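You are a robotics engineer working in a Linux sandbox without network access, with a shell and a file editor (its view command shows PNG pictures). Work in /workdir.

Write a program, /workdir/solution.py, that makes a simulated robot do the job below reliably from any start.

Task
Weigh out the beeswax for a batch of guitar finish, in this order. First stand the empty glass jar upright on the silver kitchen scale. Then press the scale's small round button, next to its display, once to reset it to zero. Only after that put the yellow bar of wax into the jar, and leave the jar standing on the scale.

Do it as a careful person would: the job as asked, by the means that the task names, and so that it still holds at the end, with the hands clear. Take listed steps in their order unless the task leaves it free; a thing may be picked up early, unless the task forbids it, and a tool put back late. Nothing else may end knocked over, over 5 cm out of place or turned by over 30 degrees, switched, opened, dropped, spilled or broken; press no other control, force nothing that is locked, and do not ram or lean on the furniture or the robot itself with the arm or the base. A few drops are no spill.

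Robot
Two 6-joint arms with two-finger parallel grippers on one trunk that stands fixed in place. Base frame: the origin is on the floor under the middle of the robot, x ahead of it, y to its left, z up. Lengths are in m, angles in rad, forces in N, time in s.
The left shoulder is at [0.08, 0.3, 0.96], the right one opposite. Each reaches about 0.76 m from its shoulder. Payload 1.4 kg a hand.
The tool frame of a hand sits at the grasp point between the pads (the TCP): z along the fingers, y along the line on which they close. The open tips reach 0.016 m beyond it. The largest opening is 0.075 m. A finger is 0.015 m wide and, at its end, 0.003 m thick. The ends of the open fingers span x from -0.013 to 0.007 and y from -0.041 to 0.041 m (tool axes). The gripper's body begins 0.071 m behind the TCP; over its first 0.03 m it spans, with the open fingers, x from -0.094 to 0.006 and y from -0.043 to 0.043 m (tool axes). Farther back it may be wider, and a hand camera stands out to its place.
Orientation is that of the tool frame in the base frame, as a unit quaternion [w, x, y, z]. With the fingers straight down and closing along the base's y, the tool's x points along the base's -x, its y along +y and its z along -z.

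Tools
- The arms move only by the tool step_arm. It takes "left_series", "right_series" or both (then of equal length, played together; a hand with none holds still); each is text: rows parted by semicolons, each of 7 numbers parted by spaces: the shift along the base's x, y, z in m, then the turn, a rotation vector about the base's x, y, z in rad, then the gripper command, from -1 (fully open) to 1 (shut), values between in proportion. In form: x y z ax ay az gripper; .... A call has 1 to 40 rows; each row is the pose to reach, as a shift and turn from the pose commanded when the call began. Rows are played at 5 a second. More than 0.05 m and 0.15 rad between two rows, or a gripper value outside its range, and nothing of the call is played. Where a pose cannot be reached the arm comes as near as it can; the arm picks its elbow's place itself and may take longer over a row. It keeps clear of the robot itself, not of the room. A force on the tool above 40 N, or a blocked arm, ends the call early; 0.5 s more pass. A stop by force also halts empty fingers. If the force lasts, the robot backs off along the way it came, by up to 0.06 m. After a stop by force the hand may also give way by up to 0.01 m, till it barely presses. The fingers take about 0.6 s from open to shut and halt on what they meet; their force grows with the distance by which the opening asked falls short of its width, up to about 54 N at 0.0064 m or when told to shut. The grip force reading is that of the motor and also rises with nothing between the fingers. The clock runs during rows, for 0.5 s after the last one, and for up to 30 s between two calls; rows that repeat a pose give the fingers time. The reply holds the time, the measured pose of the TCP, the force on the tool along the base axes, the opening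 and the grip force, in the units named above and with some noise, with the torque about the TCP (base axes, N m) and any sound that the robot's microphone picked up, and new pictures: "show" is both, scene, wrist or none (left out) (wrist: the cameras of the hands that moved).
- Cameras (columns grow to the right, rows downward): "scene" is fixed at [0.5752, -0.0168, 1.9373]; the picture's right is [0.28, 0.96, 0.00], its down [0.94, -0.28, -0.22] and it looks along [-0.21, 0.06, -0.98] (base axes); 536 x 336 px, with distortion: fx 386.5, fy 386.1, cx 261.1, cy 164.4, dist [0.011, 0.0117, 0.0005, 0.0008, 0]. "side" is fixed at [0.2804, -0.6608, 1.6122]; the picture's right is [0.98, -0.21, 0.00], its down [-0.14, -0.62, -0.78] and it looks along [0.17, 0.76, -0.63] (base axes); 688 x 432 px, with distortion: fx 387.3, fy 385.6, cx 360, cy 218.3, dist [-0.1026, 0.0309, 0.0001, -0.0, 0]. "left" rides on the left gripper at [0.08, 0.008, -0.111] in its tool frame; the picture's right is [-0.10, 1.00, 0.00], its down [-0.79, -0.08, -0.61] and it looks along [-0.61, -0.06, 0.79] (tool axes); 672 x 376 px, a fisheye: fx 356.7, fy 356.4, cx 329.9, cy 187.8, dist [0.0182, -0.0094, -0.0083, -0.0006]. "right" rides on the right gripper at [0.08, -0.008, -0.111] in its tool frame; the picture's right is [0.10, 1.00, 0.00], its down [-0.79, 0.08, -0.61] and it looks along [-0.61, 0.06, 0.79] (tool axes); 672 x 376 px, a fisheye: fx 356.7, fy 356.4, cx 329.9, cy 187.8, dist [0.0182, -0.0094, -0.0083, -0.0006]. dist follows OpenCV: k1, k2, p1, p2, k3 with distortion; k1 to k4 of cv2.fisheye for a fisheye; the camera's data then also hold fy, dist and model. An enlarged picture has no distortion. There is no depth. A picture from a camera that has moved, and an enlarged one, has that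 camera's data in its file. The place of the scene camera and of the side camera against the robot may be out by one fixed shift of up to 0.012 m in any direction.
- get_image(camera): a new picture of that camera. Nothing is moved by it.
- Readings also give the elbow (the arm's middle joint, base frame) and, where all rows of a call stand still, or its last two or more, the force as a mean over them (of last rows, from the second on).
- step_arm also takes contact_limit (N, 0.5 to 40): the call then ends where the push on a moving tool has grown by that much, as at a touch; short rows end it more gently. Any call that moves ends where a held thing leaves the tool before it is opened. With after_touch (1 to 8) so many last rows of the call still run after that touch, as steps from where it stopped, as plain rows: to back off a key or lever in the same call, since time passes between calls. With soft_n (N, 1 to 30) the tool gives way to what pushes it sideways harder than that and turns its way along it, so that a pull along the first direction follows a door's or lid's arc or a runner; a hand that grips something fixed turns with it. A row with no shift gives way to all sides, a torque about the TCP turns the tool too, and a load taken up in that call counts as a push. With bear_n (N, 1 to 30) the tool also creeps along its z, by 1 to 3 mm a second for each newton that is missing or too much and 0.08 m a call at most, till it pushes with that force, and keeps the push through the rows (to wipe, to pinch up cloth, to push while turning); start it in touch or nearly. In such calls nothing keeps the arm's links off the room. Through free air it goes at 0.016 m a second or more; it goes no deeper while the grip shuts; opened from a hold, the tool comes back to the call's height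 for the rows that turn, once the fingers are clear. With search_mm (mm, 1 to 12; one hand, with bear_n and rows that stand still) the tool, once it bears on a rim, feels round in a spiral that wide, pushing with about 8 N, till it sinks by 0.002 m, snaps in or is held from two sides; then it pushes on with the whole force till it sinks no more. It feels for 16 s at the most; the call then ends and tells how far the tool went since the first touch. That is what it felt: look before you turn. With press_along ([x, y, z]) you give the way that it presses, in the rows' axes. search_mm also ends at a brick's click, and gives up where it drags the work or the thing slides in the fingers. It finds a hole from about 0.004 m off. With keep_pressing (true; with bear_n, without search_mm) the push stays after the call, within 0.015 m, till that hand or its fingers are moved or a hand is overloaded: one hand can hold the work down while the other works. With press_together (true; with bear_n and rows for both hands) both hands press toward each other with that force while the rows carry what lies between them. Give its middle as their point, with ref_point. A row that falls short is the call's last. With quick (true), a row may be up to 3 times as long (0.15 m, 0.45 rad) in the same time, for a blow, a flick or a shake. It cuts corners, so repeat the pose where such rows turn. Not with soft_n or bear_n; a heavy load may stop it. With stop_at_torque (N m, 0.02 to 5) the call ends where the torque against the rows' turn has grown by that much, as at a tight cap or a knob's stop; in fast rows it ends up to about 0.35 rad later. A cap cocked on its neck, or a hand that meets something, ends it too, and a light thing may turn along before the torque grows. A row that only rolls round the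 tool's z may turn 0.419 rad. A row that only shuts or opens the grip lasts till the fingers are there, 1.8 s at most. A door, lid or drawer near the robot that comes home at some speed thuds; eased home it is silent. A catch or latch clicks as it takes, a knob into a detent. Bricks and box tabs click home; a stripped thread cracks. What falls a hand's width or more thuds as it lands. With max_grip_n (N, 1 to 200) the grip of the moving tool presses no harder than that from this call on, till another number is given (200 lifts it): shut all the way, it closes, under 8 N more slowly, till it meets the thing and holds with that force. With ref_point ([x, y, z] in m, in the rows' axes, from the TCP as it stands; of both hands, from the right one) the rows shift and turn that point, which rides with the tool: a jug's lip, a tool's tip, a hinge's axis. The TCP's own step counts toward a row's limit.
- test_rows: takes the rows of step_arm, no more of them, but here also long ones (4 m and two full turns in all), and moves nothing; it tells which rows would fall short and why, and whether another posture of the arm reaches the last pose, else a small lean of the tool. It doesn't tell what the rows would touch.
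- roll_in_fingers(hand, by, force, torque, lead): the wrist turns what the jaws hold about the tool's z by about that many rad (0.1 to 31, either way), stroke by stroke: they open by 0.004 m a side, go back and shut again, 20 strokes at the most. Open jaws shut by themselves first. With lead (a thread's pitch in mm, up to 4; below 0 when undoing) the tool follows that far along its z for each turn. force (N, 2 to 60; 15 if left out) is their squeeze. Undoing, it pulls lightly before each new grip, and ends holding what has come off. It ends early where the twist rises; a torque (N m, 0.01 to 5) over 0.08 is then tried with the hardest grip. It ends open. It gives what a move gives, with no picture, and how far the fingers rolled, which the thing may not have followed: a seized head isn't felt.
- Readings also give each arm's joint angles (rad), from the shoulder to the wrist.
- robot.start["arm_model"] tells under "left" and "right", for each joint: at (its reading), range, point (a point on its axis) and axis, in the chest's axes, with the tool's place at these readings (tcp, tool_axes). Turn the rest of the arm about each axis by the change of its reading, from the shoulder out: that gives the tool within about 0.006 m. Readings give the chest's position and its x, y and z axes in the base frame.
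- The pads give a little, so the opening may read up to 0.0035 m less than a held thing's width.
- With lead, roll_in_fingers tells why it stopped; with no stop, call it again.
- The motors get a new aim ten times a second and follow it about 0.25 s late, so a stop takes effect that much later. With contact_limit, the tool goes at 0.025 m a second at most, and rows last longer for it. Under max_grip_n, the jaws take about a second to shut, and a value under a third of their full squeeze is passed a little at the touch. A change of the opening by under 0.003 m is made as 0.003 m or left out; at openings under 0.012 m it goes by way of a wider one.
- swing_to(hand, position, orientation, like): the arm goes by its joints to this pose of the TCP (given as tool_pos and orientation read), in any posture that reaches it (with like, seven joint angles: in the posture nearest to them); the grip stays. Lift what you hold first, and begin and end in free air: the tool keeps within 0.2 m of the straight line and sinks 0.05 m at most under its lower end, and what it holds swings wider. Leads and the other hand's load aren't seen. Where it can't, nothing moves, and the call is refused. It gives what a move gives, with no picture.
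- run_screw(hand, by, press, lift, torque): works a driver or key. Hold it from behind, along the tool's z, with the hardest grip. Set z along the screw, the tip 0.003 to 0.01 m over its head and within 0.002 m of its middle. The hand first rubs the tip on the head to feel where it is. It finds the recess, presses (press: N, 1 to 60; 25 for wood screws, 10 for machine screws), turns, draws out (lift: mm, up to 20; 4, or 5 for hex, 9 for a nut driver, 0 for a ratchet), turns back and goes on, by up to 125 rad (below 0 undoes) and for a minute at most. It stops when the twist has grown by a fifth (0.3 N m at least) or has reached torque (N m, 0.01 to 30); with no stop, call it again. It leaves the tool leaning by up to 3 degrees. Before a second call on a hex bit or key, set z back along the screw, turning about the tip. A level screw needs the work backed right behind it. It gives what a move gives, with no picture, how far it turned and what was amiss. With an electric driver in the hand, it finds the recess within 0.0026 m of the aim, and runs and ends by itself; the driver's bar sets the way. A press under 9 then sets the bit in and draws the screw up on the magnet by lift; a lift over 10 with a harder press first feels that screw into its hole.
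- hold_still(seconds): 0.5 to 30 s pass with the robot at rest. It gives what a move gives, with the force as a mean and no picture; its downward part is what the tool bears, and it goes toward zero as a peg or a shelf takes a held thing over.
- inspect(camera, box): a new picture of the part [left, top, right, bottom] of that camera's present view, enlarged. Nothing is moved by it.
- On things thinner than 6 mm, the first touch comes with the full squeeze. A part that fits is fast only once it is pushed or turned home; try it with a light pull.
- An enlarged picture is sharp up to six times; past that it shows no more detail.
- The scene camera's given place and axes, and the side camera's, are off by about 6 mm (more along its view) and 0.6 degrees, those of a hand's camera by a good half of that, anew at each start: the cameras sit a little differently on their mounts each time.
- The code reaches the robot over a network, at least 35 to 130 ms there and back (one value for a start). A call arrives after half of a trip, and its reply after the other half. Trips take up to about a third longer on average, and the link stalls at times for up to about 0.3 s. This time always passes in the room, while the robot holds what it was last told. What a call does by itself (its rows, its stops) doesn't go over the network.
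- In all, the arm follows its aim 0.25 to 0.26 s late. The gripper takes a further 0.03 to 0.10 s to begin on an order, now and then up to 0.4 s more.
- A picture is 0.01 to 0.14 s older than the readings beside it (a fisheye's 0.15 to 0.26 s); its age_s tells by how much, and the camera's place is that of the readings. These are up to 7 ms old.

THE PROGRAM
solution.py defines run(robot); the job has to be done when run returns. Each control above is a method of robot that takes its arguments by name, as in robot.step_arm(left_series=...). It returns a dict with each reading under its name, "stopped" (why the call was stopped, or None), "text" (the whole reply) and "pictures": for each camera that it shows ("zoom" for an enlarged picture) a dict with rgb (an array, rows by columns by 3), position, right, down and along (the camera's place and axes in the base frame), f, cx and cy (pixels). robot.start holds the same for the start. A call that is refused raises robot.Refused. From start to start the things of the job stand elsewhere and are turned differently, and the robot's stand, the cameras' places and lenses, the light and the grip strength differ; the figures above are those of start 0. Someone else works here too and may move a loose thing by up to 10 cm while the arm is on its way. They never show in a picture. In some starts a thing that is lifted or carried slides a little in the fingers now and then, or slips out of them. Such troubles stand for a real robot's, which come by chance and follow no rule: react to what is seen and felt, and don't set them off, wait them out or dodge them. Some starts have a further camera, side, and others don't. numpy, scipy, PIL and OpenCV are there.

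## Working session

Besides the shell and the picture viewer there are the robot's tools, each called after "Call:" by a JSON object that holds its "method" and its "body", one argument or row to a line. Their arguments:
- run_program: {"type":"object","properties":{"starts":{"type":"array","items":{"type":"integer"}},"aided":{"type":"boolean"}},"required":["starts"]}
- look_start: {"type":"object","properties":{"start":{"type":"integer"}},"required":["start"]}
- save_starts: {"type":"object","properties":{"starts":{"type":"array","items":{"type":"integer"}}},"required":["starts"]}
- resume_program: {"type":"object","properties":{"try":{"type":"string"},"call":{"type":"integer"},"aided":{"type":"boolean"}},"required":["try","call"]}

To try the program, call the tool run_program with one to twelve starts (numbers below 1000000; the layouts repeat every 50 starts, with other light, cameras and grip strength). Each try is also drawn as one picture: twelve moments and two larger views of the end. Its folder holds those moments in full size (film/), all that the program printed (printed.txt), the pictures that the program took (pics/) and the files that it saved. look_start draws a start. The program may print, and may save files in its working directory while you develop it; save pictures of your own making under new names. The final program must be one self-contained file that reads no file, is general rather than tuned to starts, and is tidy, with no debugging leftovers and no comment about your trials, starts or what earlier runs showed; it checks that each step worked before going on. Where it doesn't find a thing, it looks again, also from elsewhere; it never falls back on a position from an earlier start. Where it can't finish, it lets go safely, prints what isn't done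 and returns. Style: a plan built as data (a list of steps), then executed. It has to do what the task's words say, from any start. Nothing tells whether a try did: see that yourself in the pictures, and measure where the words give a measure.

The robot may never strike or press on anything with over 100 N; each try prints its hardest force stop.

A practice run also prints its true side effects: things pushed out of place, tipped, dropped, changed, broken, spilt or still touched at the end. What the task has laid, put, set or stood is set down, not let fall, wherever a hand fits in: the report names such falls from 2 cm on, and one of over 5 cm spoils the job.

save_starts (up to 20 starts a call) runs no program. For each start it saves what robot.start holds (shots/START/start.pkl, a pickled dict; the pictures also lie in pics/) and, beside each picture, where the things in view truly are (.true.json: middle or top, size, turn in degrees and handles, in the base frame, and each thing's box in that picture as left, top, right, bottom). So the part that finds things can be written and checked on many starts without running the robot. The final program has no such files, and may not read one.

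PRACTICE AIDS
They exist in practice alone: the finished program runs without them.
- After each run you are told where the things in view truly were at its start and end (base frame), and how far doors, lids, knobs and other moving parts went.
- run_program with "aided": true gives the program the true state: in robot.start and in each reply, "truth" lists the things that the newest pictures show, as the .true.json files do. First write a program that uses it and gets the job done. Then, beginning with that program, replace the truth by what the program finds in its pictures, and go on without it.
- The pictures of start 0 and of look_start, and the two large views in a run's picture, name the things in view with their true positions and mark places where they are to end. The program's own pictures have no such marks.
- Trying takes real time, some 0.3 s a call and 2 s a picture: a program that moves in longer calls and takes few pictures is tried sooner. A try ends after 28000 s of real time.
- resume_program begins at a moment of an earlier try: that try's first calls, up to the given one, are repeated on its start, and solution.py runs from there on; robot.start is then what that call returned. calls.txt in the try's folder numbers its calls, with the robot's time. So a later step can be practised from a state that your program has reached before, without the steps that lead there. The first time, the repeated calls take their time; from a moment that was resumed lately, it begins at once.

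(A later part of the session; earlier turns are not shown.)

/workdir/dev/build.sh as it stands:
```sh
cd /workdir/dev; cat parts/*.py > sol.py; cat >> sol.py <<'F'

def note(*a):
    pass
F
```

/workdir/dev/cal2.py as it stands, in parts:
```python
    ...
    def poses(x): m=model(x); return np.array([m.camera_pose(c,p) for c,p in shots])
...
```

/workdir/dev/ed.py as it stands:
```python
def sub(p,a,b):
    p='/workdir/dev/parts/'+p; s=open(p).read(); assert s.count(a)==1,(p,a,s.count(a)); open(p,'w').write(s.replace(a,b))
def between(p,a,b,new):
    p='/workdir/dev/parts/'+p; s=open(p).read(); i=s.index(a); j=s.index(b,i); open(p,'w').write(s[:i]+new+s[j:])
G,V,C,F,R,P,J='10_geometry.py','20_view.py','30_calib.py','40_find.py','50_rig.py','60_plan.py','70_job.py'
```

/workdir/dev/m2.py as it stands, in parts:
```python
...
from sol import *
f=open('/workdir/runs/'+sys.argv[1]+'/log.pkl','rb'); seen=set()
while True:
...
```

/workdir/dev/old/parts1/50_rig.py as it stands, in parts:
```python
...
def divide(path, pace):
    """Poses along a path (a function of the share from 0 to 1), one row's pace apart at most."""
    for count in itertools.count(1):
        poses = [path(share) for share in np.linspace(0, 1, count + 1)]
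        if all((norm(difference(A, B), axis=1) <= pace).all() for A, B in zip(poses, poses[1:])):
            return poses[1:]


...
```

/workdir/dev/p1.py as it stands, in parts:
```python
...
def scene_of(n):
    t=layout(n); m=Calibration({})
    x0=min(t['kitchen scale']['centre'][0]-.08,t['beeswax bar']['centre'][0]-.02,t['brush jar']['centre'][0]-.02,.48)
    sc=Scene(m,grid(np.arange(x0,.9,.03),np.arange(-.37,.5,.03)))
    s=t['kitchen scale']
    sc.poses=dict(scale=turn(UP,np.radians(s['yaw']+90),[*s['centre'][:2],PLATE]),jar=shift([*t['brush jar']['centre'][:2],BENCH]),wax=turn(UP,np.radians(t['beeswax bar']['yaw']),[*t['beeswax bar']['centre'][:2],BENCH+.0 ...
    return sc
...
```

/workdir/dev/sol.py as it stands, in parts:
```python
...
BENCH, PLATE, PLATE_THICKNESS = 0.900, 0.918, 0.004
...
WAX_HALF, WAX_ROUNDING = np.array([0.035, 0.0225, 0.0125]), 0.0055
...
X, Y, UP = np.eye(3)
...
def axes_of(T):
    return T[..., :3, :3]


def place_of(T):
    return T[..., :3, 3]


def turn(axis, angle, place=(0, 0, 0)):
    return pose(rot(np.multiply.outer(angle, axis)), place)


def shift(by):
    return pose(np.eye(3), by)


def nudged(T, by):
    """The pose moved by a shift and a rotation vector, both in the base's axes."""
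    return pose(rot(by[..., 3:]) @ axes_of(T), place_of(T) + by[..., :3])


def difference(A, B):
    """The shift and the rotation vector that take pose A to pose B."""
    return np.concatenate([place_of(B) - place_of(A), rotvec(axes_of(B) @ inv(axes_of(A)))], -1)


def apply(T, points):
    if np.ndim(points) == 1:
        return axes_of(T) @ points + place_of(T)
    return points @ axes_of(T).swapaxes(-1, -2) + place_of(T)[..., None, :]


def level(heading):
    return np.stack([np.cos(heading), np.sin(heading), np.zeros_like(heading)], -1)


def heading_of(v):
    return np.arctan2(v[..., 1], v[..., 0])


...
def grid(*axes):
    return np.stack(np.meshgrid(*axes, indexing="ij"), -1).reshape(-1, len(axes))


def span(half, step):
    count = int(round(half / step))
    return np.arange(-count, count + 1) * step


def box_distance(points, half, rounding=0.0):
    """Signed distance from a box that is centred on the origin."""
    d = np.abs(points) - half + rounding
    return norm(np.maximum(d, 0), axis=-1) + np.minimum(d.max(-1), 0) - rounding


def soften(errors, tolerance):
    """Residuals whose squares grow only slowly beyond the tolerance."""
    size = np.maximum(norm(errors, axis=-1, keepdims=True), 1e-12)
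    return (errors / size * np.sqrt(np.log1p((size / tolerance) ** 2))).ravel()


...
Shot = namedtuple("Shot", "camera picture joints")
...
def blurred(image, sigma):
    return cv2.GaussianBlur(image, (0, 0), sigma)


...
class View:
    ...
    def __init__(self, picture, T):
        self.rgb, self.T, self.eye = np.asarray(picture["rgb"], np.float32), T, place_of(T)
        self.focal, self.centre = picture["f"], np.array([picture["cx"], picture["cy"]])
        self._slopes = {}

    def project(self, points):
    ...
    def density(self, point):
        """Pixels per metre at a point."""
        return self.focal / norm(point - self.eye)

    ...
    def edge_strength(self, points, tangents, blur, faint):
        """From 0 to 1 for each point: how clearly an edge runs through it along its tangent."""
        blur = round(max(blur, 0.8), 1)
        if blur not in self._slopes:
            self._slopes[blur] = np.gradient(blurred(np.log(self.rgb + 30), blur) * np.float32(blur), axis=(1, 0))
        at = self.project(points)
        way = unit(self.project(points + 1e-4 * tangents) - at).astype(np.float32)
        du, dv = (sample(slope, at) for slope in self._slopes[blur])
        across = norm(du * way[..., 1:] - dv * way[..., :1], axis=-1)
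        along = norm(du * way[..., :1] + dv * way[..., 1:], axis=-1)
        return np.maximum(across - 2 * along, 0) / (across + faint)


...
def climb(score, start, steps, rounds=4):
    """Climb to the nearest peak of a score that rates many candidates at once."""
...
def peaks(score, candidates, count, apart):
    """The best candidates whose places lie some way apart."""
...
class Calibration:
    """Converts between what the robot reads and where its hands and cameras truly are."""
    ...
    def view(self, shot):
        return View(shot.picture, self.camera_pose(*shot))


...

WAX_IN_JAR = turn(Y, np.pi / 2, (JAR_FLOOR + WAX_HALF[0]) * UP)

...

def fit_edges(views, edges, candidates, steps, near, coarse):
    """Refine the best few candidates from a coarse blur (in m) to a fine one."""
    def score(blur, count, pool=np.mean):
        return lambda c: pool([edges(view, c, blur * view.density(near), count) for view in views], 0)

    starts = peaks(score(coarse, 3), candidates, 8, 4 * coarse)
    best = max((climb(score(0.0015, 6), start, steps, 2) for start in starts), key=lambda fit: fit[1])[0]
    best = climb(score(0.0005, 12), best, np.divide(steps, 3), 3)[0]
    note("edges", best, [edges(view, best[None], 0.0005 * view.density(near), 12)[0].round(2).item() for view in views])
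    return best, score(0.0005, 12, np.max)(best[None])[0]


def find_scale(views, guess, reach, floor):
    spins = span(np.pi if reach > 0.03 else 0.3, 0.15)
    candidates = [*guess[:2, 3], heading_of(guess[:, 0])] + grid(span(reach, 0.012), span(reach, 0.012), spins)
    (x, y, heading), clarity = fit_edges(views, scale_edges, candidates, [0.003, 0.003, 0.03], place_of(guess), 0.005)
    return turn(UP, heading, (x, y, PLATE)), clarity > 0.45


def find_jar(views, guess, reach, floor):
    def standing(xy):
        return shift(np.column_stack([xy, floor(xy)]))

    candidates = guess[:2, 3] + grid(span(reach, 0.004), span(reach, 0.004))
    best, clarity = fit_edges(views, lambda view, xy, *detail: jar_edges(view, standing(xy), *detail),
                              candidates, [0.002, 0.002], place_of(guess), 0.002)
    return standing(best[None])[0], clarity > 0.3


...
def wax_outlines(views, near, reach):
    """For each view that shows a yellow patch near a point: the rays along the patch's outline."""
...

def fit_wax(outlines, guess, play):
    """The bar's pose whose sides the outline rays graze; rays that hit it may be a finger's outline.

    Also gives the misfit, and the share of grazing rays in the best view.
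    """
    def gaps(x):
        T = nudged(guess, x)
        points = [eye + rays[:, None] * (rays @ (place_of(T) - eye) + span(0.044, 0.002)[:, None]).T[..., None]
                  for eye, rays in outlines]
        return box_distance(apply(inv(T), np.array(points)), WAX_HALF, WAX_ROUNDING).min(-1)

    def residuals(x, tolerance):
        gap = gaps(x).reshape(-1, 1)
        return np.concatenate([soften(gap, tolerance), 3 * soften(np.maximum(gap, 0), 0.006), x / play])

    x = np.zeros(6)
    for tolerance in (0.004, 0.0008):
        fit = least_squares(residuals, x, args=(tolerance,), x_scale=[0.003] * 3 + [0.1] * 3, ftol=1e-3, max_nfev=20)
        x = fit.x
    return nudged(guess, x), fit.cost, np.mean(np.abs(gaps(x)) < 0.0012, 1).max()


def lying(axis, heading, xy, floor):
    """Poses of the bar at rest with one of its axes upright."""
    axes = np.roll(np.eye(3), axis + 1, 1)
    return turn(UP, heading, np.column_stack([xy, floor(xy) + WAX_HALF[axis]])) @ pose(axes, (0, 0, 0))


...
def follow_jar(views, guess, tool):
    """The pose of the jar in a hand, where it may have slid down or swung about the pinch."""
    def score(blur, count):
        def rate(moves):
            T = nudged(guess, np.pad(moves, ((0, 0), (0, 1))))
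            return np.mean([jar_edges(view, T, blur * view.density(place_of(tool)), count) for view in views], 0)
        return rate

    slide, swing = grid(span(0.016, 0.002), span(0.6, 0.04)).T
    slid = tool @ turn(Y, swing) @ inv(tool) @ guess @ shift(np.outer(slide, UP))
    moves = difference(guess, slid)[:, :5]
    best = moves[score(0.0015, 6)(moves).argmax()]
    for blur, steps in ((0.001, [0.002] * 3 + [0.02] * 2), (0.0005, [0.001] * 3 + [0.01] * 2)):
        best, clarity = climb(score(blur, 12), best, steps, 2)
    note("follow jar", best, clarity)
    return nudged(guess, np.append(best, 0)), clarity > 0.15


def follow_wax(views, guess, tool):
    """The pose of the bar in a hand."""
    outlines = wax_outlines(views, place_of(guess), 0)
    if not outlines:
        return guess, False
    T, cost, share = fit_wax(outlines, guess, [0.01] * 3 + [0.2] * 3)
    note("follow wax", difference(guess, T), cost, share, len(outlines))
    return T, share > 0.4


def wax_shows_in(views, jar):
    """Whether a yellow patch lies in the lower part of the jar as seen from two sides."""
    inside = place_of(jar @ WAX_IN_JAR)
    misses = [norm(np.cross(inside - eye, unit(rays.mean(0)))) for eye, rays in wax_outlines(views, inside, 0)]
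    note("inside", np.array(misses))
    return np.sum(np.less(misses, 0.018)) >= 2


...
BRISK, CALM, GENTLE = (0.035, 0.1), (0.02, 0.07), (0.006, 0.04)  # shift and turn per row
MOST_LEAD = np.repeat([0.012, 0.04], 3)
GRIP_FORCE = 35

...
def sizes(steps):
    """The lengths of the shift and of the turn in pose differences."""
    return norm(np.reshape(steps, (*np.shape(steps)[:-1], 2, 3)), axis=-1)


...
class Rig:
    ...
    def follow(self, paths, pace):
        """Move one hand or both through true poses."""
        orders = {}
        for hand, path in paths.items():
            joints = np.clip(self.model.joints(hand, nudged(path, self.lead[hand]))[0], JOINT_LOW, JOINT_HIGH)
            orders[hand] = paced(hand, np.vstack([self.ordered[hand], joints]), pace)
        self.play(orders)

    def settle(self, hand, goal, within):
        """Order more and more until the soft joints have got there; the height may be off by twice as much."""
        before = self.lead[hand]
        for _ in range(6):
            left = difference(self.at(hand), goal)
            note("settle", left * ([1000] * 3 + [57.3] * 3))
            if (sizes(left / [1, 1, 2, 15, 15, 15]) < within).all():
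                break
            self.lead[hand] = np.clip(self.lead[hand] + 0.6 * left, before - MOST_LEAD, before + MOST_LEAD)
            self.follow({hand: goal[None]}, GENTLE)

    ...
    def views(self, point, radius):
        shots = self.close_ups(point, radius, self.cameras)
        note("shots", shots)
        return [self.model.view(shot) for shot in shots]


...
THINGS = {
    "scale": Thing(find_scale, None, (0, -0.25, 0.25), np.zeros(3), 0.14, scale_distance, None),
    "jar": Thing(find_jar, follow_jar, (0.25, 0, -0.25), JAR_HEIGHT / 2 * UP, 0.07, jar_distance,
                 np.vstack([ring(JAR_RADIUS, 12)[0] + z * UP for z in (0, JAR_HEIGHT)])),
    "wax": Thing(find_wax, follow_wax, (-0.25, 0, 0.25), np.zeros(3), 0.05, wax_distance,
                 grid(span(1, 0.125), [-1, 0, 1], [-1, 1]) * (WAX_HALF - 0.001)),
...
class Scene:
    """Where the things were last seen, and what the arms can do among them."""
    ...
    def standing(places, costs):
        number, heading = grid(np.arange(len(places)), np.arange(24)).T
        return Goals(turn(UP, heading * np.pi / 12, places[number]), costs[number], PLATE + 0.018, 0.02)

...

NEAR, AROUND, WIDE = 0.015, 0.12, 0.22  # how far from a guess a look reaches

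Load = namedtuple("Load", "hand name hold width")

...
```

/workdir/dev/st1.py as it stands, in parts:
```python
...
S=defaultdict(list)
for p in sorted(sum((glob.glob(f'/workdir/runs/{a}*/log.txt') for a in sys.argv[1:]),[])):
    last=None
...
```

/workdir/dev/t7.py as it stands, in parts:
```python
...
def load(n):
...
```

View /workdir/view/a.png

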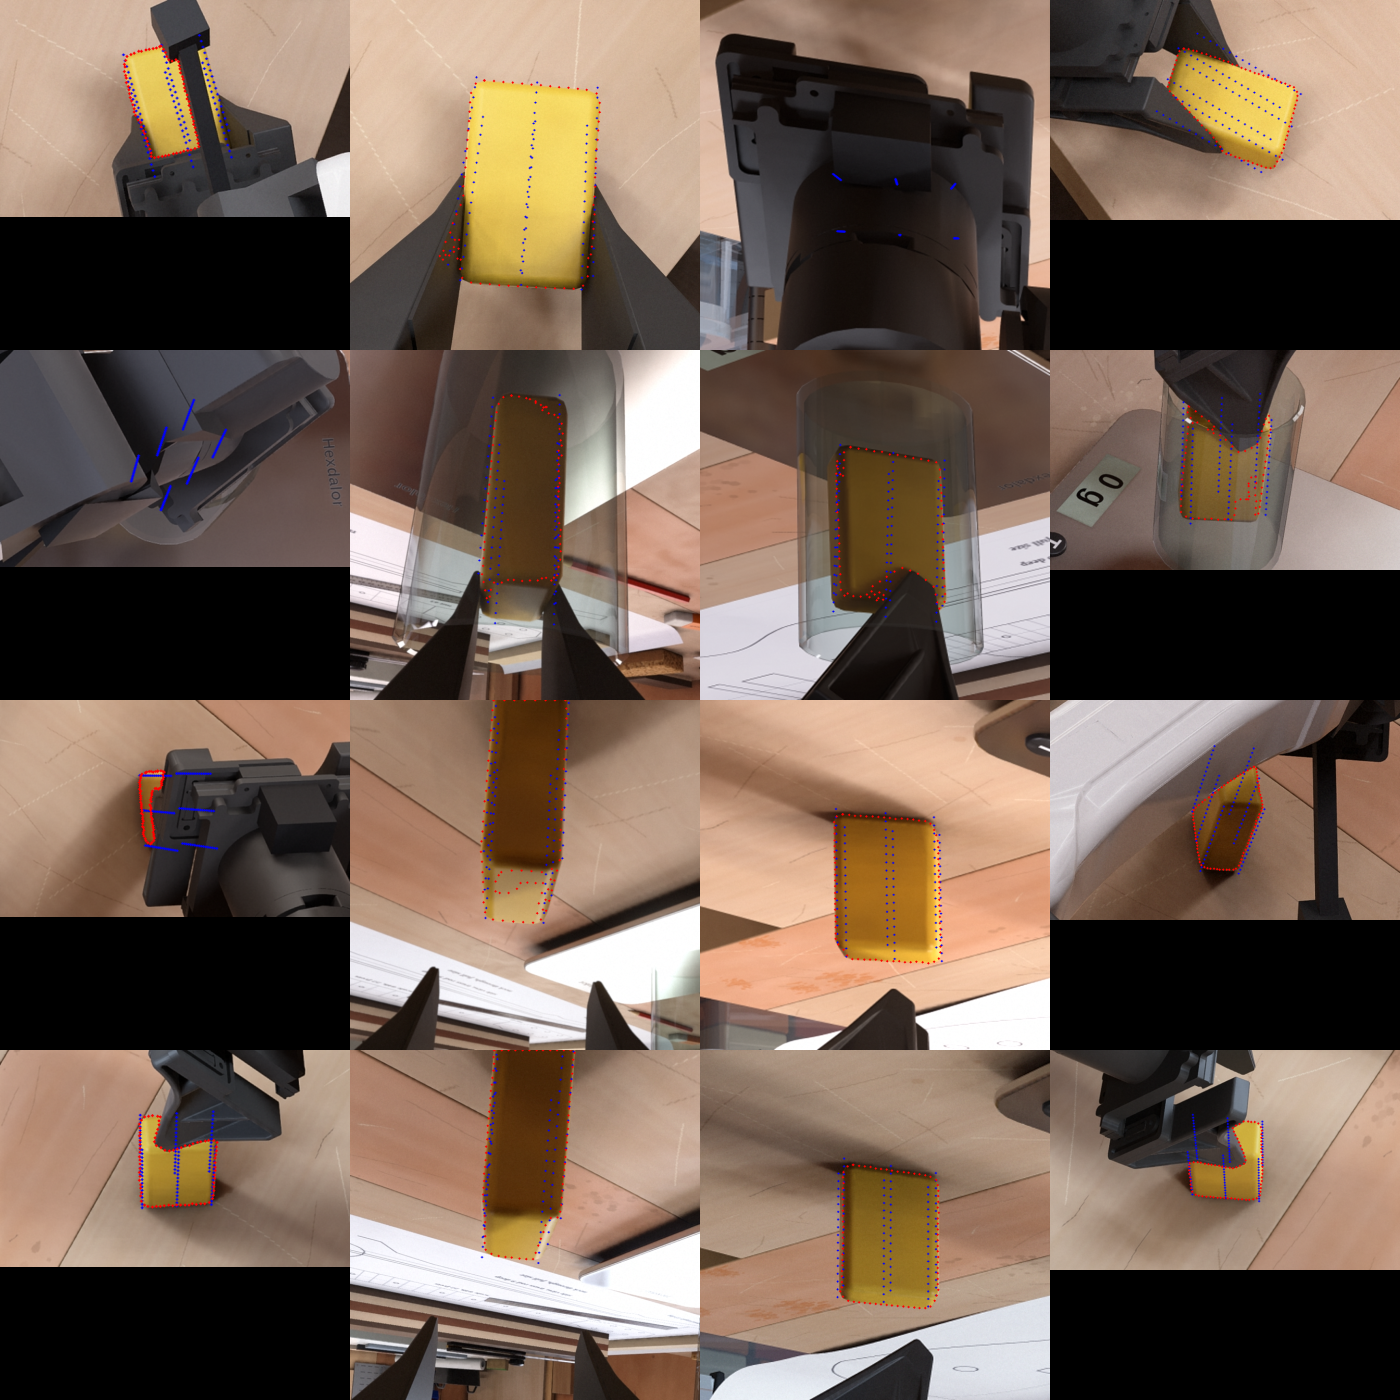

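```bash
cd /workdir/dev; cat > e6.py <<'F'
from ed import *
sub(V,'        self._slopes = {}\n','        self._blur = self._slopes = None\n')
sub(V,'''        if blur not in self._slopes:
            self._slopes[blur] = np.gradient(blurred(np.log(self.rgb + 30), blur) * np.float32(blur), axis=(1, 0))
''','''        if blur != self._blur:
            self._blur = blur
            self._slopes = np.gradient(blurred(np.log(self.rgb + 30), blur) * np.float32(blur), axis=(1, 0))
''')
sub(V,'in self._slopes[blur])','in self._slopes)')
between(F,'def find_scale(','def find_jar(','''def find_scale(views, guess, reach, floor):
    def fit(candidates):
        return fit_edges(views, scale_edges, candidates, [0.003, 0.003, 0.03], place_of(guess), 0.005)

    changes = grid(span(reach, 0.012), span(reach, 0.012), span(np.pi if reach > 0.03 else 0.3, 0.15))
    found = fit([*guess[:2, 3], heading_of(guess[:, 0])] + changes)
    back_to_front = fit(found[0] + [np.pi * UP])
    (x, y, heading), clarity = max(found, back_to_front, key=lambda result: result[1])
    return turn(UP, heading, (x, y, PLATE)), clarity > 0.3


''')
between(F,'def fit_edges(','def find_scale(','''def fit_edges(views, edges, candidates, steps, near, coarse):
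    """Refine the best few candidates from a coarse blur (in m) to a fine one.

    Also gives how clearly the best one shows in its two best views.
    """
    def by_view(c, blur, count):
        return [edges(view, c, blur * view.density(near), count) for view in views]

    def score(blur, count):
        return lambda c: np.mean(by_view(c, blur, count), 0)

    starts = peaks(score(coarse, 3), candidates, 8, 4 * coarse)
    best = max((climb(score(0.0015, 6), start, steps, 2) for start in starts), key=lambda fit: fit[1])[0]
    best = climb(score(0.0005, 12), best, np.divide(steps, 3), 3)[0]
    note("edges", best, [round(float(v[0]), 2) for v in by_view(best[None], 0.0005, 12)])
    return best, np.sort(by_view(best[None], 0.0005, 12), axis=0)[-2:].mean()


''')
sub(F,'return standing(best[None])[0], clarity > 0.3','return standing(best[None])[0], clarity > 0.22')
between(F,'def fit_wax(','def lying(','''def fit_wax(outlines, guess, play, axes=np.eye(3)):
    """The bar's pose whose sides the outline rays graze; rays that hit it may be a finger's outline.

    `play` tells how freely it may shift along and turn about the axes. Also gives the misfit, and
    the share of grazing rays in the best view.
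    """
    def moved(x):
        return nudged(guess, np.append(axes @ x[:3], axes @ x[3:]))

    def gaps(x):
        T = moved(x)
        points = [eye + rays[:, None] * (rays @ (place_of(T) - eye) + span(0.044, 0.002)[:, None]).T[..., None]
                  for eye, rays in outlines]
        return box_distance(apply(inv(T), np.array(points)), WAX_HALF, WAX_ROUNDING).min(-1)

    def residuals(x, tolerance):
        gap = gaps(x).reshape(-1, 1)
        return np.concatenate([soften(gap, tolerance), 3 * soften(np.maximum(gap, 0), 0.006), x / play])

    x = np.zeros(6)
    for tolerance in (0.004, 0.0008):
        fit = least_squares(residuals, x, args=(tolerance,), x_scale=[0.003] * 3 + [0.1] * 3, ftol=1e-3, max_nfev=20)
        x = fit.x
    grazing = np.abs(gaps(x)) < [[0.001 + 0.0015 * norm(eye - place_of(guess))] for eye, _ in outlines]
    return moved(x), fit.cost, grazing.mean(1).max()


''')
between(F,'def follow_wax(','def wax_shows_in(','''def follow_wax(views, guess, tool):
    """The pose of the bar in a hand, where it can only slide and swing between the jaws."""
    outlines = wax_outlines(views, place_of(guess), 0)
    if not outlines:
        return guess, False
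    T, _, share = fit_wax(outlines, guess, [0.003, 0.0005, 0.003, 0.004, 0.1, 0.004], axes_of(tool))
    note("follow wax", difference(guess, T), 0, share, len(outlines))
    return T, share > 0.4


''')
sub(R,'MOST_LEAD = np.repeat([0.012, 0.04], 3)\n','LEAD_LOW, LEAD_HIGH = np.array([-0.012] * 3 + [-0.07] * 3), np.array([0.012, 0.012, 0.04] + [0.07] * 3)\n')
sub(R,'before - MOST_LEAD, before + MOST_LEAD','before + LEAD_LOW, before + LEAD_HIGH')
F
python3 e6.py; sh build.sh; cat > st2.py <<'F'
import os; os.environ['OPENBLAS_NUM_THREADS']='1'
import sys,pickle,numpy as np,sol
from sol import *
cv2.setNumThreads(1)
NAMES=dict(scale='kitchen scale',jar='brush jar',wax='beeswax bar')
got=[]
def note(k,*a):
    if k=='edges': got.append(np.sort(a[1])[-2:].mean())
    if k in('wax','follow wax'): got.append(a[2])
    if k=='follow jar': got.append(a[1])
sol.note=note
def rep(tag,run,n,name,T,ok,t):
    t=t[NAMES[name]]; e=(apply(T,THINGS[name].middle)-t['centre'])*1000-[0,0,9*(name=='scale')]
    ang=abs((np.degrees(heading_of(T[:,0]))-t['yaw']-90+180)%360-180) if name=='scale' else abs(np.degrees(np.arccos(abs(T[2,2]).clip(0,1)))-min(t['tilt'],180-t['tilt']))
    print(tag,name,f'{run}:{n}',int(ok),round(float(max(got,default=0)),2),round(norm(e[:2]),1),round(e[2],1),round(ang,1),flush=True); got.clear()
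for run in sys.argv[1:]:
  f=open('/workdir/runs/'+run+'/log.pkl','rb')
  while True:
    try: k,n,a,t=pickle.load(f)
    except EOFError: break
    if k=='model': m=Calibration(a[1],a[0]); sc=Scene(m,a[2])
    if k=='shots': shots=[Shot(*s) for s in a[0]]
    if k in('spot','held'):
      for cams in ('4','3'):
        v=[m.view(s) for s in shots if cams=='4' or s.camera!='side']
        if k=='held': rep('held'+cams,run,n,a[0],*THINGS[a[0]].follow(v,a[1],a[2]),t); continue
        rep(f'{a[2]}_{cams}',run,n,a[0],*THINGS[a[0]].find(v,a[1],a[2],sc.floor),t)
        if a[2]>.2 and cams=='4':
            if a[0]=='wax': rep('away',run,n,'jar',*find_jar(v,a[1],a[2],sc.floor),t)
            if a[0]=='scale': rep('away',run,n,'jar',*find_jar(v,shift((.55,-.08,.9)),.12,sc.floor),t)
            if a[0]=='jar': rep('away',run,n,'scale',*find_scale(v,shift((.6,.35,.9)),.15,sc.floor),t)
        if a[2]<.02 and a[0]!='wax' and cams=='4' and n%2:
            rep('beside',run,n,a[0],*THINGS[a[0]].find(v,shift(.055*level(np.random.rand()*7 if a[0]=='jar' else heading_of(a[1][:,0])+np.pi/2*np.random.randint(4)))@a[1],a[2],sc.floor),t)
      if k=='spot' and a[4]: sc.poses[a[0]]=a[3]
F
(python3 st2.py 013_start22 012_start28 013_start26 012_start10 013_start27 > /tmp/s1.txt &) ; python3 st2.py 010_start14 012_start21 013_start29 012_start7 013_start20 > /tmp/s2.txt; sleep 20; cat > st3.py <<'F'
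import sys
from collections import defaultdict
S=defaultdict(list)
for l in sys.stdin:
    tag,name,where,ok,c,e,z,ang=l.split(); good=float(e)<10 and abs(float(z))<5 and float(ang)<7
    S[name,tag,good].append((float(c),where[4:].replace('start','')) if good else (float(c),where[4:].replace('start',''),e,z,ang))
for k in sorted(S):
    v=sorted(S[k]); print(*k,len(v),'med',v[len(v)//2][0],str(v[:3] if k[2] else v[-3:]).replace("'",''))
F
cat /tmp/s1.txt /tmp/s2.txt | python3 st3.py
```

```text
jar 0.015_3 False 1 med 0.11 [(0.11, 21:209, 86.7, 0.0, 0.0)]
jar 0.015_3 True 124 med 0.42 [(0.18, 29:297), (0.2, 26:103), (0.23, 21:110)]
jar 0.015_4 False 1 med 0.11 [(0.11, 21:209, 70.8, 0.0, 0.0)]
jar 0.015_4 True 124 med 0.47 [(0.3, 26:109), (0.3, 26:140), (0.3, 29:297)]
jar 0.12_3 True 1 med 0.31 [(0.31, 21:213)]
jar 0.12_4 True 1 med 0.35 [(0.35, 21:213)]
jar 0.22_3 True 10 med 0.43 [(0.42, 20:72), (0.42, 27:72), (0.42, 29:73)]
jar 0.22_4 True 10 med 0.46 [(0.42, 29:73), (0.43, 10:73), (0.43, 7:73)]
jar away False 23 med 0.18 [(0.23, 22:79, 541.0, 0.0, 0.0), (0.23, 28:81, 395.0, 18.0, 0.0), (0.27, 14:65, 384.1, 0.0, 0.0)]
jar beside False 73 med 0.12 [(0.2, 28:381, 23.6, 0.0, 0.0), (0.21, 28:109, 38.2, 0.0, 0.0), (0.22, 28:77, 37.5, 0.0, 0.0)]
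jar held3 False 7 med 0.18 [(0.19, 20:132, 15.3, -5.2, 1.4), (0.24, 26:178, 6.9, -17.2, 0.3), (0.25, 28:144, 1.9, 8.4, 0.5)]
jar held3 True 28 med 0.28 [(0.2, 22:161), (0.21, 14:165), (0.22, 10:147)]
jar held4 True 35 med 0.28 [(0.21, 20:144), (0.21, 22:171), (0.22, 21:136)]
scale 0.015_3 True 94 med 0.55 [(0.34, 28:159), (0.35, 21:144), (0.38, 22:149)]
scale 0.015_4 True 94 med 0.59 [(0.34, 28:159), (0.42, 22:149), (0.42, 22:167)]
scale 0.12_3 True 4 med 0.47 [(0.32, 28:162), (0.38, 22:153), (0.47, 7:178)]
scale 0.12_4 True 4 med 0.48 [(0.3, 28:162), (0.47, 22:153), (0.48, 7:178)]
scale 0.22_3 False 1 med 0.21 [(0.21, 22:69, 394.8, 0.0, 1.9)]
scale 0.22_3 True 12 med 0.57 [(0.51, 7:65), (0.54, 22:65), (0.54, 22:73)]
scale 0.22_4 False 1 med 0.22 [(0.22, 22:69, 181.6, 0.0, 178.0)]
scale 0.22_4 True 12 med 0.6 [(0.51, 7:65), (0.53, 22:65), (0.54, 22:73)]
scale away False 10 med 0.23 [(0.24, 14:73, 502.6, 0.0, 88.7), (0.24, 26:72, 516.4, 0.0, 7.7), (0.28, 10:73, 531.3, 0.0, 91.0)]
scale beside False 52 med 0.22 [(0.3, 14:173, 58.3, 0.0, 1.0), (0.3, 14:69, 57.8, 0.0, 1.3), (0.32, 28:195, 0.9, 0.0, 179.4)]
wax 0.015_3 False 1 med 0.7 [(0.7, 20:217, 31.6, -1.0, 3.7)]
wax 0.015_3 True 106 med 1.0 [(0.71, 27:339), (0.71, 7:259), (0.76, 20:225)]
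wax 0.015_4 False 1 med 0.71 [(0.71, 20:217, 29.3, 0.5, 0.0)]
wax 0.015_4 True 106 med 1.0 [(0.72, 27:339), (0.75, 21:382), (0.84, 21:310)]
wax 0.12_3 True 4 med 0.88 [(0.81, 22:376), (0.85, 20:221), (0.88, 27:343)]
wax 0.12_4 True 4 med 0.97 [(0.82, 20:372), (0.88, 27:343), (0.97, 22:376)]
wax 0.22_3 True 10 med 1.0 [(1.0, 10:81), (1.0, 14:81), (1.0, 20:80)]
wax 0.22_4 True 10 med 1.0 [(1.0, 10:81), (1.0, 14:81), (1.0, 20:80)]
wax held3 False 4 med 0.93 [(0.89, 27:254, 5.4, 0.2, 9.4), (0.93, 27:228, 5.3, 0.1, 12.4), (0.93, 27:237, 6.1, -0.5, 10.1)]
wax held3 True 65 med 0.88 [(0.59, 10:309), (0.6, 28:283), (0.69, 26:276)]
wax held4 True 69 med 0.88 [(0.51, 10:309), (0.68, 20:279), (0.68, 7:283)]
```

```bash
cd /workdir/dev; cat > e7.py <<'F'
from ed import *
between(F,'def find_scale(','def find_jar(','''def unmoved(T, guess):
    """A fit right where the thing was expected needs less proof, as a hand may hide much of it."""
    return (sizes(difference(guess, T) * [1, 1, 0, 0, 0, 0]) < 0.004).all()


def find_scale(views, guess, reach, floor):
    def fit(candidates):
        return fit_edges(views, scale_edges, candidates, [0.003, 0.003, 0.03], place_of(guess), 0.005)

    changes = grid(span(reach, 0.012), span(reach, 0.012), span(np.pi if reach > NEAR else 0.3, 0.15))
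    fits = [fit([*guess[:2, 3], heading_of(guess[:, 0])] + changes)]
    if reach > NEAR:
        fits.append(fit(fits[0][0] + [np.pi * UP]))  # the plate's outline is the same back to front
    (x, y, heading), clarity = max(fits, key=lambda result: result[1])
    return turn(UP, heading, (x, y, PLATE)), clarity > (0.25 if unmoved([x, y], guess) else 0.38)


''')
sub(F,'''def unmoved(T, guess):''','def unmoved(xy, guess):')
sub(F,'(sizes(difference(guess, T) * [1, 1, 0, 0, 0, 0]) < 0.004).all()','norm(xy - guess[:2, 3]) < 0.004')
sub(F,'clarity > 0.22','clarity > (0.16 if unmoved(best, guess) else 0.3)')
sub(F,'WAX_IN_JAR = ','NEAR, AROUND, WIDE = 0.015, 0.12, 0.22  # how far from a guess a look reaches\nWAX_IN_JAR = ')
sub(J,'NEAR, AROUND, WIDE = 0.015, 0.12, 0.22  # how far from a guess a look reaches\n\n','')
sub(F,'[0.003, 0.0005, 0.003, 0.004, 0.1, 0.004]','[0.001, 0.0005, 0.001, 0.004, 0.025, 0.004]')
between(F,'    slide, swing = grid(','def follow_wax(','''    slide, swing = grid(span(0.016, 0.002), span(0.6, 0.04)).T
    moves = difference(guess, tool @ turn(Y, swing) @ inv(tool) @ guess @ shift(np.outer(slide, UP)))[:, :5]
    fits = []
    for best in (np.zeros(5), moves[score(0.0015, 6)(moves).argmax()]):
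        for blur, steps in ((0.0015, [0.002] * 3 + [0.02] * 2), (0.0005, [0.001] * 3 + [0.01] * 2)):
            best, clarity = climb(score(blur, 12), best, steps, 2)
        fits.append((best, clarity - 2 * norm(best[:3])))
    best, clarity = max(fits, key=lambda fit: fit[1])
    note("follow jar", best, clarity)
    return nudged(guess, np.append(best, 0)), clarity > 0.15


''')
F
python3 e7.py; sh build.sh; sed -i "s/^    if k in('spot','held'):/    if k in os.environ.get('K','spot held'):/; s/^      if k=='spot' and a\[4\]/    if k=='spot' and a[4]/" st2.py; export K=held; (python3 st2.py 013_start22 012_start28 013_start26 012_start10 013_start27 010_start0 > /tmp/s1.txt &) ; python3 st2.py 010_start14 012_start21 013_start29 012_start7 013_start20 010_start5 > /tmp/s2.txt; sleep 10;  cat /tmp/s1.txt /tmp/s2.txt | python3 st3.py;  cat /tmp/s1.txt /tmp/s2.txt | awk '($7>3||$7<-3||$8>4)'
```

```text
jar held3 False 2 med 0.18 [(0.16, 22:171, 12.5, 10.8, 1.8), (0.18, 22:178, 2.8, 5.6, 3.5)]
jar held3 True 39 med 0.28 [(0.19, 10:140), (0.2, 10:147), (0.2, 14:165)]
jar held4 True 41 med 0.28 [(0.19, 22:171), (0.2, 20:144), (0.21, 21:136)]
wax held3 False 1 med 0.79 [(0.79, 22:269, 1.3, 0.6, 8.0)]
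wax held3 True 81 med 0.86 [(0.56, 10:309), (0.6, 28:283), (0.61, 28:292)]
wax held4 False 1 med 0.79 [(0.79, 22:269, 1.3, 0.6, 8.0)]
wax held4 True 81 med 0.88 [(0.51, 10:309), (0.68, 20:279), (0.68, 7:283)]
held3 jar 013_start22:171 1 0.16 12.5 10.8 1.8
held4 jar 013_start22:178 1 0.21 2.9 3.8 0.8
held3 jar 013_start22:178 1 0.18 2.8 5.6 3.5
held4 wax 013_start22:269 1 0.79 1.3 0.6 8.0
held3 wax 013_start22:269 1 0.79 1.3 0.6 8.0
held3 jar 012_start10:132 1 0.28 3.1 3.8 0.4
held3 jar 012_start21:252 1 0.21 3.7 3.1 2.4
held4 jar 013_start29:122 1 0.27 2.4 3.6 0.2
```

```bash
cd /workdir; rm -rf runs/00[1-9]_*/pics runs/01[0-3]_*/pics; cat > solution.py <<'F'
import sys; sys.path.insert(0,'/workdir/dev')
import devlog,resource
def run(robot):
    robot.start["pictures"].pop("side",None)
    devlog.run(robot); print('peak MB',resource.getrusage(0).ru_maxrss//1024)
F
```

```text
(no output)
```

Call:
{"method": "run_program", "body": {
  "starts": [66,69,75,72,78,64,59,71,73,76,63,65],
  "aided": true
}}

```text
start 66: the program ran to its end; ended at 314 s after 351 calls; force stops 0; side effects: none; picture: runs/014_start66/film.png
truly, at the start (base frame, m): brush jar middle [0.547, 0.201, 0.955], turned -18.0 degrees; kitchen scale middle [0.497, -0.006, 0.909], turned -72.0 degrees; kitchen scale tare button middle [0.432, -0.084, 0.919], slid to -0.0 (shut 0.0, open 0.002); beeswax bar middle [0.534, -0.256, 0.912], turned -130.0 degrees; pencil middle [0.73, 0.207, 0.904], turned -82.0 degrees; try square middle [0.762, 0.483, 0.908], turned -88.0 degrees; eraser middle [0.75, 0.35, 0.906], turned -70.0 degrees
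truly, at the end (base frame, m): brush jar middle [0.499, -0.008, 0.973], turned -25.0 degrees; kitchen scale middle [0.497, -0.006, 0.909], turned -72.0 degrees; kitchen scale tare button middle [0.432, -0.084, 0.919], slid to -0.0 (shut 0.0, open 0.002); beeswax bar middle [0.5, -0.007, 0.957], turned 41.0 degrees
truly, parts that move: kitchen scale tare button slides from 0 (shut) to 2 (open) mm: -0 at the start, -0 to 2 on the way, -0 at the end
Setback (stand the jar on the scale): the jar isn't where it was
Setback (lower the wax into the jar): a move ended early (stopped in row 6 (right hand): the held thing left the tool; the commanded pose is now the measured one)
Done: the jar stands on the zeroed scale, with the wax in it.
peak MB 222

start 69: the program ran to its end; ended at 346 s after 395 calls; force stops 0; side effects: none; picture: runs/014_start69/film.png
truly, at the start (base frame, m): brush jar middle [0.544, 0.152, 0.955], turned 48.0 degrees; kitchen scale middle [0.504, -0.059, 0.909], turned -75.0 degrees; kitchen scale tare button middle [0.435, -0.134, 0.919], slid to -0.0 (shut 0.0, open 0.002); beeswax bar middle [0.532, -0.331, 0.912], turned -92.0 degrees; pencil middle [0.68, 0.207, 0.904], turned -82.0 degrees; try square middle [0.712, 0.483, 0.908], turned -88.0 degrees; eraser middle [0.7, 0.35, 0.906], turned -70.0 degrees
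truly, at the end (base frame, m): brush jar middle [0.503, -0.06, 0.973], turned 49.0 degrees; kitchen scale middle [0.504, -0.059, 0.909], turned -75.0 degrees; kitchen scale tare button middle [0.435, -0.134, 0.919], slid to -0.0 (shut 0.0, open 0.002); beeswax bar middle [0.505, -0.061, 0.957], turned 24.0 degrees
truly, parts that move: kitchen scale tare button slides from 0 (shut) to 2 (open) mm: -0 at the start, -0 to 2 on the way, -0 at the end
Setback (lower the wax into the jar): a move ended early (stopped in row 7 (right hand): the held thing left the tool; the commanded pose is now the measured one)
Done: the jar stands on the zeroed scale, with the wax in it.
peak MB 220

start 75: the program ran to its end; ended at 377 s after 422 calls; force stops 0; side effects: none; picture: runs/014_start75/film.png
truly, at the start (base frame, m): brush jar middle [0.676, 0.224, 0.955], turned -92.0 degrees; kitchen scale middle [0.593, -0.047, 0.909], turned -88.0 degrees; kitchen scale tare button middle [0.509, -0.105, 0.919], slid to -0.0 (shut 0.0, open 0.002); beeswax bar middle [0.5, -0.231, 0.912], turned -39.0 degrees; try square middle [0.812, 0.383, 0.908], turned -88.0 degrees; eraser middle [0.8, 0.25, 0.906], turned -70.0 degrees; pencil middle [0.78, 0.107, 0.904], turned -82.0 degrees
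truly, at the end (base frame, m): brush jar middle [0.579, -0.047, 0.973], turned -109.0 degrees; kitchen scale middle [0.593, -0.048, 0.909], turned -88.0 degrees; kitchen scale tare button middle [0.509, -0.105, 0.919], slid to -0.0 (shut 0.0, open 0.002); beeswax bar middle [0.581, -0.043, 0.957], turned -117.0 degrees
truly, parts that move: kitchen scale tare button slides from 0 (shut) to 2 (open) mm: -0 at the start, -0 to 2 on the way, -0 at the end
Setback (stand the jar on the scale): the jar isn't where it was
Setback (stand the jar on the scale): a move ended early (stopped in row 6 (left hand): the held thing left the tool; the commanded pose is now the measured one)
Setback (stand the jar on the scale): a move ended early (stopped in row 7 (left hand): the held thing left the tool; the commanded pose is now the measured one)
Setback (stand the wax on end): a move ended early (stopped in row 4 (right hand): the held thing left the tool; the commanded pose is now the measured one)
Done: the jar stands on the zeroed scale, with the wax in it.
peak MB 218

start 72: the program ran to its end; ended at 243 s after 296 calls; force stops 0; side effects: none; picture: runs/014_start72/film.png
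truly, at the start (base frame, m): brush jar middle [0.579, 0.342, 0.955], turned 50.0 degrees; kitchen scale middle [0.552, 0.073, 0.909], turned -92.0 degrees; kitchen scale tare button middle [0.464, 0.021, 0.919], slid to -0.0 (shut 0.0, open 0.002); beeswax bar middle [0.481, -0.196, 0.912], turned -55.0 degrees; pencil middle [0.73, 0.257, 0.904], turned -82.0 degrees
truly, at the end (base frame, m): brush jar middle [0.543, 0.069, 0.973], turned 35.0 degrees; kitchen scale middle [0.552, 0.073, 0.909], turned -92.0 degrees; kitchen scale tare button middle [0.464, 0.021, 0.919], slid to -0.0 (shut 0.0, open 0.002); beeswax bar middle [0.544, 0.074, 0.957], turned -90.0 degrees
truly, parts that move: kitchen scale tare button slides from 0 (shut) to 2 (open) mm: -0 at the start, -0 to 2 on the way, -0 at the end
Done: the jar stands on the zeroed scale, with the wax in it.
peak MB 218

start 78: the program ran to its end; ended at 204 s after 233 calls; force stops 0; side effects: none; picture: runs/014_start78/film.png
truly, at the start (base frame, m): brush jar middle [0.5, 0.265, 0.955], turned -17.0 degrees; kitchen scale middle [0.608, -0.044, 0.909], turned -83.0 degrees; kitchen scale tare button middle [0.53, -0.11, 0.919], slid to -0.0 (shut 0.0, open 0.002); beeswax bar middle [0.648, -0.286, 0.912], turned -89.0 degrees; pencil middle [0.73, 0.207, 0.904], turned -82.0 degrees; try square middle [0.762, 0.483, 0.908], turned -88.0 degrees; eraser middle [0.75, 0.35, 0.906], turned -70.0 degrees
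truly, at the end (base frame, m): brush jar middle [0.596, -0.052, 0.973], turned -13.0 degrees; kitchen scale middle [0.608, -0.044, 0.909], turned -83.0 degrees; kitchen scale tare button middle [0.53, -0.11, 0.919], slid to -0.0 (shut 0.0, open 0.002); beeswax bar middle [0.647, -0.287, 0.912], turned -89.0 degrees
truly, parts that move: kitchen scale tare button slides from 0 (shut) to 2 (open) mm: -0 at the start, -0 to 2 on the way, -0 at the end
Setback (stand the wax on end): the wax can't be put down as it is held
Setback (stand the wax on end): the wax can't be put down as it is held
Setback (stand the wax on end): the wax can't be put down as it is held
Setback (stand the wax on end): the wax can't be put down as it is held
Setback (stand the wax on end): the wax can't be put down as it is held
Setback (stand the wax on end): the wax can't be put down as it is held
Setback (stand the wax on end): the wax can't be put down as it is held
Setback (stand the wax on end): the wax can't be put down as it is held
Setback (stand the wax on end): the wax can't be put down as it is held
Not done: stand the wax on end; lower the wax into the jar
peak MB 219

start 64: the program ran to its end; ended at 266 s after 291 calls; force stops 0; side effects: none; picture: runs/014_start64/film.png
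truly, at the start (base frame, m): brush jar middle [0.552, 0.167, 0.955], turned -51.0 degrees; kitchen scale middle [0.668, -0.021, 0.909], turned -88.0 degrees; kitchen scale tare button middle [0.584, -0.079, 0.919], slid to -0.0 (shut 0.0, open 0.002); beeswax bar middle [0.445, -0.208, 0.912], turned -155.0 degrees; pencil middle [0.73, 0.257, 0.904], turned -82.0 degrees
truly, at the end (base frame, m): brush jar middle [0.649, -0.029, 0.973], turned -47.0 degrees; kitchen scale middle [0.668, -0.021, 0.909], turned -88.0 degrees; kitchen scale tare button middle [0.584, -0.079, 0.919], slid to -0.0 (shut 0.0, open 0.002); beeswax bar middle [0.643, -0.032, 0.957], turned -160.0 degrees
truly, parts that move: kitchen scale tare button slides from 0 (shut) to 2 (open) mm: -0 at the start, -0 to 1.9 on the way, -0 at the end; bevel locking knob turns from 0 (shut) to 120 (open) degrees: 0 at the start, 0 to 0 on the way, 0 at the end; bevel tongue turns from 0 (shut) to 175 (open) degrees: 9 at the start, 9 to 9 on the way, 9 at the end
Done: the jar stands on the zeroed scale, with the wax in it.
peak MB 220

start 59: the program ran to its end; ended at 283 s after 324 calls; force stops 0; side effects: none; picture: runs/014_start59/film.png
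truly, at the start (base frame, m): brush jar middle [0.507, 0.163, 0.955], turned 75.0 degrees; kitchen scale middle [0.611, -0.179, 0.909], turned -88.0 degrees; kitchen scale tare button middle [0.527, -0.238, 0.919], slid to -0.0 (shut 0.0, open 0.002); beeswax bar middle [0.562, -0.319, 0.912], turned 6.0 degrees; try square middle [0.762, 0.333, 0.908], turned -88.0 degrees
truly, at the end (base frame, m): brush jar middle [0.661, -0.177, 0.973], turned 76.0 degrees; kitchen scale middle [0.611, -0.179, 0.909], turned -88.0 degrees; kitchen scale tare button middle [0.527, -0.238, 0.919], slid to -0.0 (shut 0.0, open 0.002); beeswax bar middle [0.657, -0.174, 0.957], turned -46.0 degrees
truly, parts that move: kitchen scale tare button slides from 0 (shut) to 2 (open) mm: -0 at the start, -0 to 2 on the way, -0 at the end; bevel locking knob turns from 0 (shut) to 120 (open) degrees: 0 at the start, 0 to 0 on the way, 0 at the end; bevel tongue turns from 0 (shut) to 175 (open) degrees: 9 at the start, 9 to 9 on the way, 9 at the end
Setback (stand the wax on end): a move ended early (stopped in row 7 (right hand): the held thing left the tool; the commanded pose is now the measured one)
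Done: the jar stands on the zeroed scale, with the wax in it.
peak MB 218

start 71: the program ran to its end; ended at 280 s after 308 calls; force stops 0; side effects: none; picture: runs/014_start71/film.png
truly, at the start (base frame, m): brush jar middle [0.537, 0.3, 0.955], turned -84.0 degrees; kitchen scale middle [0.636, -0.038, 0.909], turned -82.0 degrees; kitchen scale tare button middle [0.559, -0.105, 0.919], slid to -0.0 (shut 0.0, open 0.002); beeswax bar middle [0.567, -0.206, 0.912], turned 26.0 degrees; pencil middle [0.73, 0.207, 0.904], turned -82.0 degrees; try square middle [0.762, 0.483, 0.908], turned -88.0 degrees; eraser middle [0.75, 0.35, 0.906], turned -70.0 degrees
truly, at the end (base frame, m): brush jar middle [0.616, -0.049, 0.973], turned -136.0 degrees; kitchen scale middle [0.636, -0.038, 0.909], turned -82.0 degrees; kitchen scale tare button middle [0.559, -0.105, 0.919], slid to -0.0 (shut 0.0, open 0.002); beeswax bar middle [0.619, -0.046, 0.957], turned -130.0 degrees
truly, parts that move: kitchen scale tare button slides from 0 (shut) to 2 (open) mm: -0 at the start, -0 to 2 on the way, -0 at the end
Done: the jar stands on the zeroed scale, with the wax in it.
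peak MB 220

start 73: the program ran to its end; ended at 300 s after 319 calls; force stops 0; side effects: none; picture: runs/014_start73/film.png
truly, at the start (base frame, m): brush jar middle [0.55, 0.095, 0.955], turned 174.0 degrees; kitchen scale middle [0.62, -0.05, 0.909], turned -90.0 degrees; kitchen scale tare button middle [0.534, -0.105, 0.919], slid to -0.0 (shut 0.0, open 0.002); beeswax bar middle [0.633, -0.234, 0.912], turned 45.0 degrees; try square middle [0.762, 0.433, 0.908], turned -88.0 degrees; eraser middle [0.75, 0.3, 0.906], turned -70.0 degrees; pencil middle [0.73, 0.157, 0.904], turned -82.0 degrees
truly, at the end (base frame, m): brush jar middle [0.603, -0.06, 0.973], turned 165.0 degrees; kitchen scale middle [0.619, -0.052, 0.909], turned -89.0 degrees; kitchen scale tare button middle [0.534, -0.108, 0.919], slid to -0.0 (shut 0.0, open 0.002); beeswax bar middle [0.608, -0.06, 0.957], turned 179.0 degrees
truly, parts that move: kitchen scale tare button slides from 0 (shut) to 2 (open) mm: -0 at the start, -0 to 2 on the way, -0 at the end
Setback (stand the jar on the scale): the jar isn't between the fingers
Done: the jar stands on the zeroed scale, with the wax in it.
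peak MB 220

start 76: the program ran to its end; ended at 268 s after 282 calls; force stops 0; side effects: none; picture: runs/014_start76/film.png
truly, at the start (base frame, m): brush jar middle [0.597, 0.25, 0.955], turned 65.0 degrees; kitchen scale middle [0.562, -0.008, 0.909], turned -97.0 degrees; kitchen scale tare button middle [0.47, -0.052, 0.919], slid to -0.0 (shut 0.0, open 0.002); beeswax bar middle [0.401, -0.207, 0.912], turned 21.0 degrees; pencil middle [0.68, 0.207, 0.904], turned -82.0 degrees; try square middle [0.712, 0.483, 0.908], turned -88.0 degrees; eraser middle [0.7, 0.35, 0.906], turned -70.0 degrees
truly, at the end (base frame, m): brush jar middle [0.554, -0.015, 0.973], turned 45.0 degrees; kitchen scale middle [0.562, -0.008, 0.909], turned -97.0 degrees; kitchen scale tare button middle [0.47, -0.052, 0.919], slid to -0.0 (shut 0.0, open 0.002); beeswax bar middle [0.556, -0.018, 0.957], turned 132.0 degrees
truly, parts that move: kitchen scale tare button slides from 0 (shut) to 2 (open) mm: -0 at the start, -0 to 2 on the way, -0 at the end; bevel tongue turns from 0 (shut) to 175 (open) degrees: 9 at the start, 9 to 9 on the way, 9 at the end
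Done: the jar stands on the zeroed scale, with the wax in it.
peak MB 220

start 63: the program ran to its end; ended at 289 s after 336 calls; force stops 0; side effects: none; picture: runs/014_start63/film.png
truly, at the start (base frame, m): brush jar middle [0.644, 0.277, 0.955], turned -171.0 degrees; kitchen scale middle [0.568, 0.017, 0.909], turned -94.0 degrees; kitchen scale tare button middle [0.478, -0.032, 0.919], slid to -0.0 (shut 0.0, open 0.002); beeswax bar middle [0.624, -0.345, 0.912], turned -138.0 degrees; try square middle [0.762, 0.433, 0.908], turned -88.0 degrees; eraser middle [0.75, 0.3, 0.906], turned -70.0 degrees; pencil middle [0.73, 0.157, 0.904], turned -82.0 degrees
truly, at the end (base frame, m): brush jar middle [0.553, 0.01, 0.973], turned 171.0 degrees; kitchen scale middle [0.568, 0.017, 0.909], turned -94.0 degrees; kitchen scale tare button middle [0.478, -0.032, 0.919], slid to -0.0 (shut 0.0, open 0.002); beeswax bar middle [0.549, 0.009, 0.957], turned -168.0 degrees
truly, parts that move: kitchen scale tare button slides from 0 (shut) to 2 (open) mm: -0 at the start, -0 to 2 on the way, -0 at the end; bevel tongue turns from 0 (shut) to 175 (open) degrees: 9 at the start, 9 to 9 on the way, 9 at the end
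Setback (lower the wax into the jar): a move ended early (stopped in row 7 (right hand): the held thing left the tool; the commanded pose is now the measured one)
Done: the jar stands on the zeroed scale, with the wax in it.
peak MB 220

start 65: the program ran to its end; ended at 281 s after 358 calls; force stops 0; side effects: none; picture: runs/014_start65/film.png
truly, at the start (base frame, m): brush jar middle [0.635, 0.254, 0.955], turned -43.0 degrees; kitchen scale middle [0.575, 0.028, 0.909], turned -113.0 degrees; kitchen scale tare button middle [0.474, 0.011, 0.919], slid to -0.0 (shut 0.0, open 0.002); beeswax bar middle [0.713, -0.2, 0.912], turned -125.0 degrees; pencil middle [0.78, 0.207, 0.904], turned -82.0 degrees; try square middle [0.812, 0.483, 0.908], turned -88.0 degrees; eraser middle [0.8, 0.35, 0.906], turned -70.0 degrees
truly, at the end (base frame, m): brush jar middle [0.567, 0.02, 0.973], turned -59.0 degrees; kitchen scale middle [0.575, 0.028, 0.909], turned -113.0 degrees; kitchen scale tare button middle [0.474, 0.011, 0.919], slid to -0.0 (shut 0.0, open 0.002); beeswax bar middle [0.567, 0.017, 0.957], turned -95.0 degrees
truly, parts that move: kitchen scale tare button slides from 0 (shut) to 2 (open) mm: -0 at the start, -0 to 2 on the way, -0 at the end
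Setback (stand the jar on the scale): the jar isn't where it was
Setback (stand the jar on the scale): the jar isn't where it was
Setback (stand the jar on the scale): the jar isn't where it was
Done: the jar stands on the zeroed scale, with the wax in it.
peak MB 221
```

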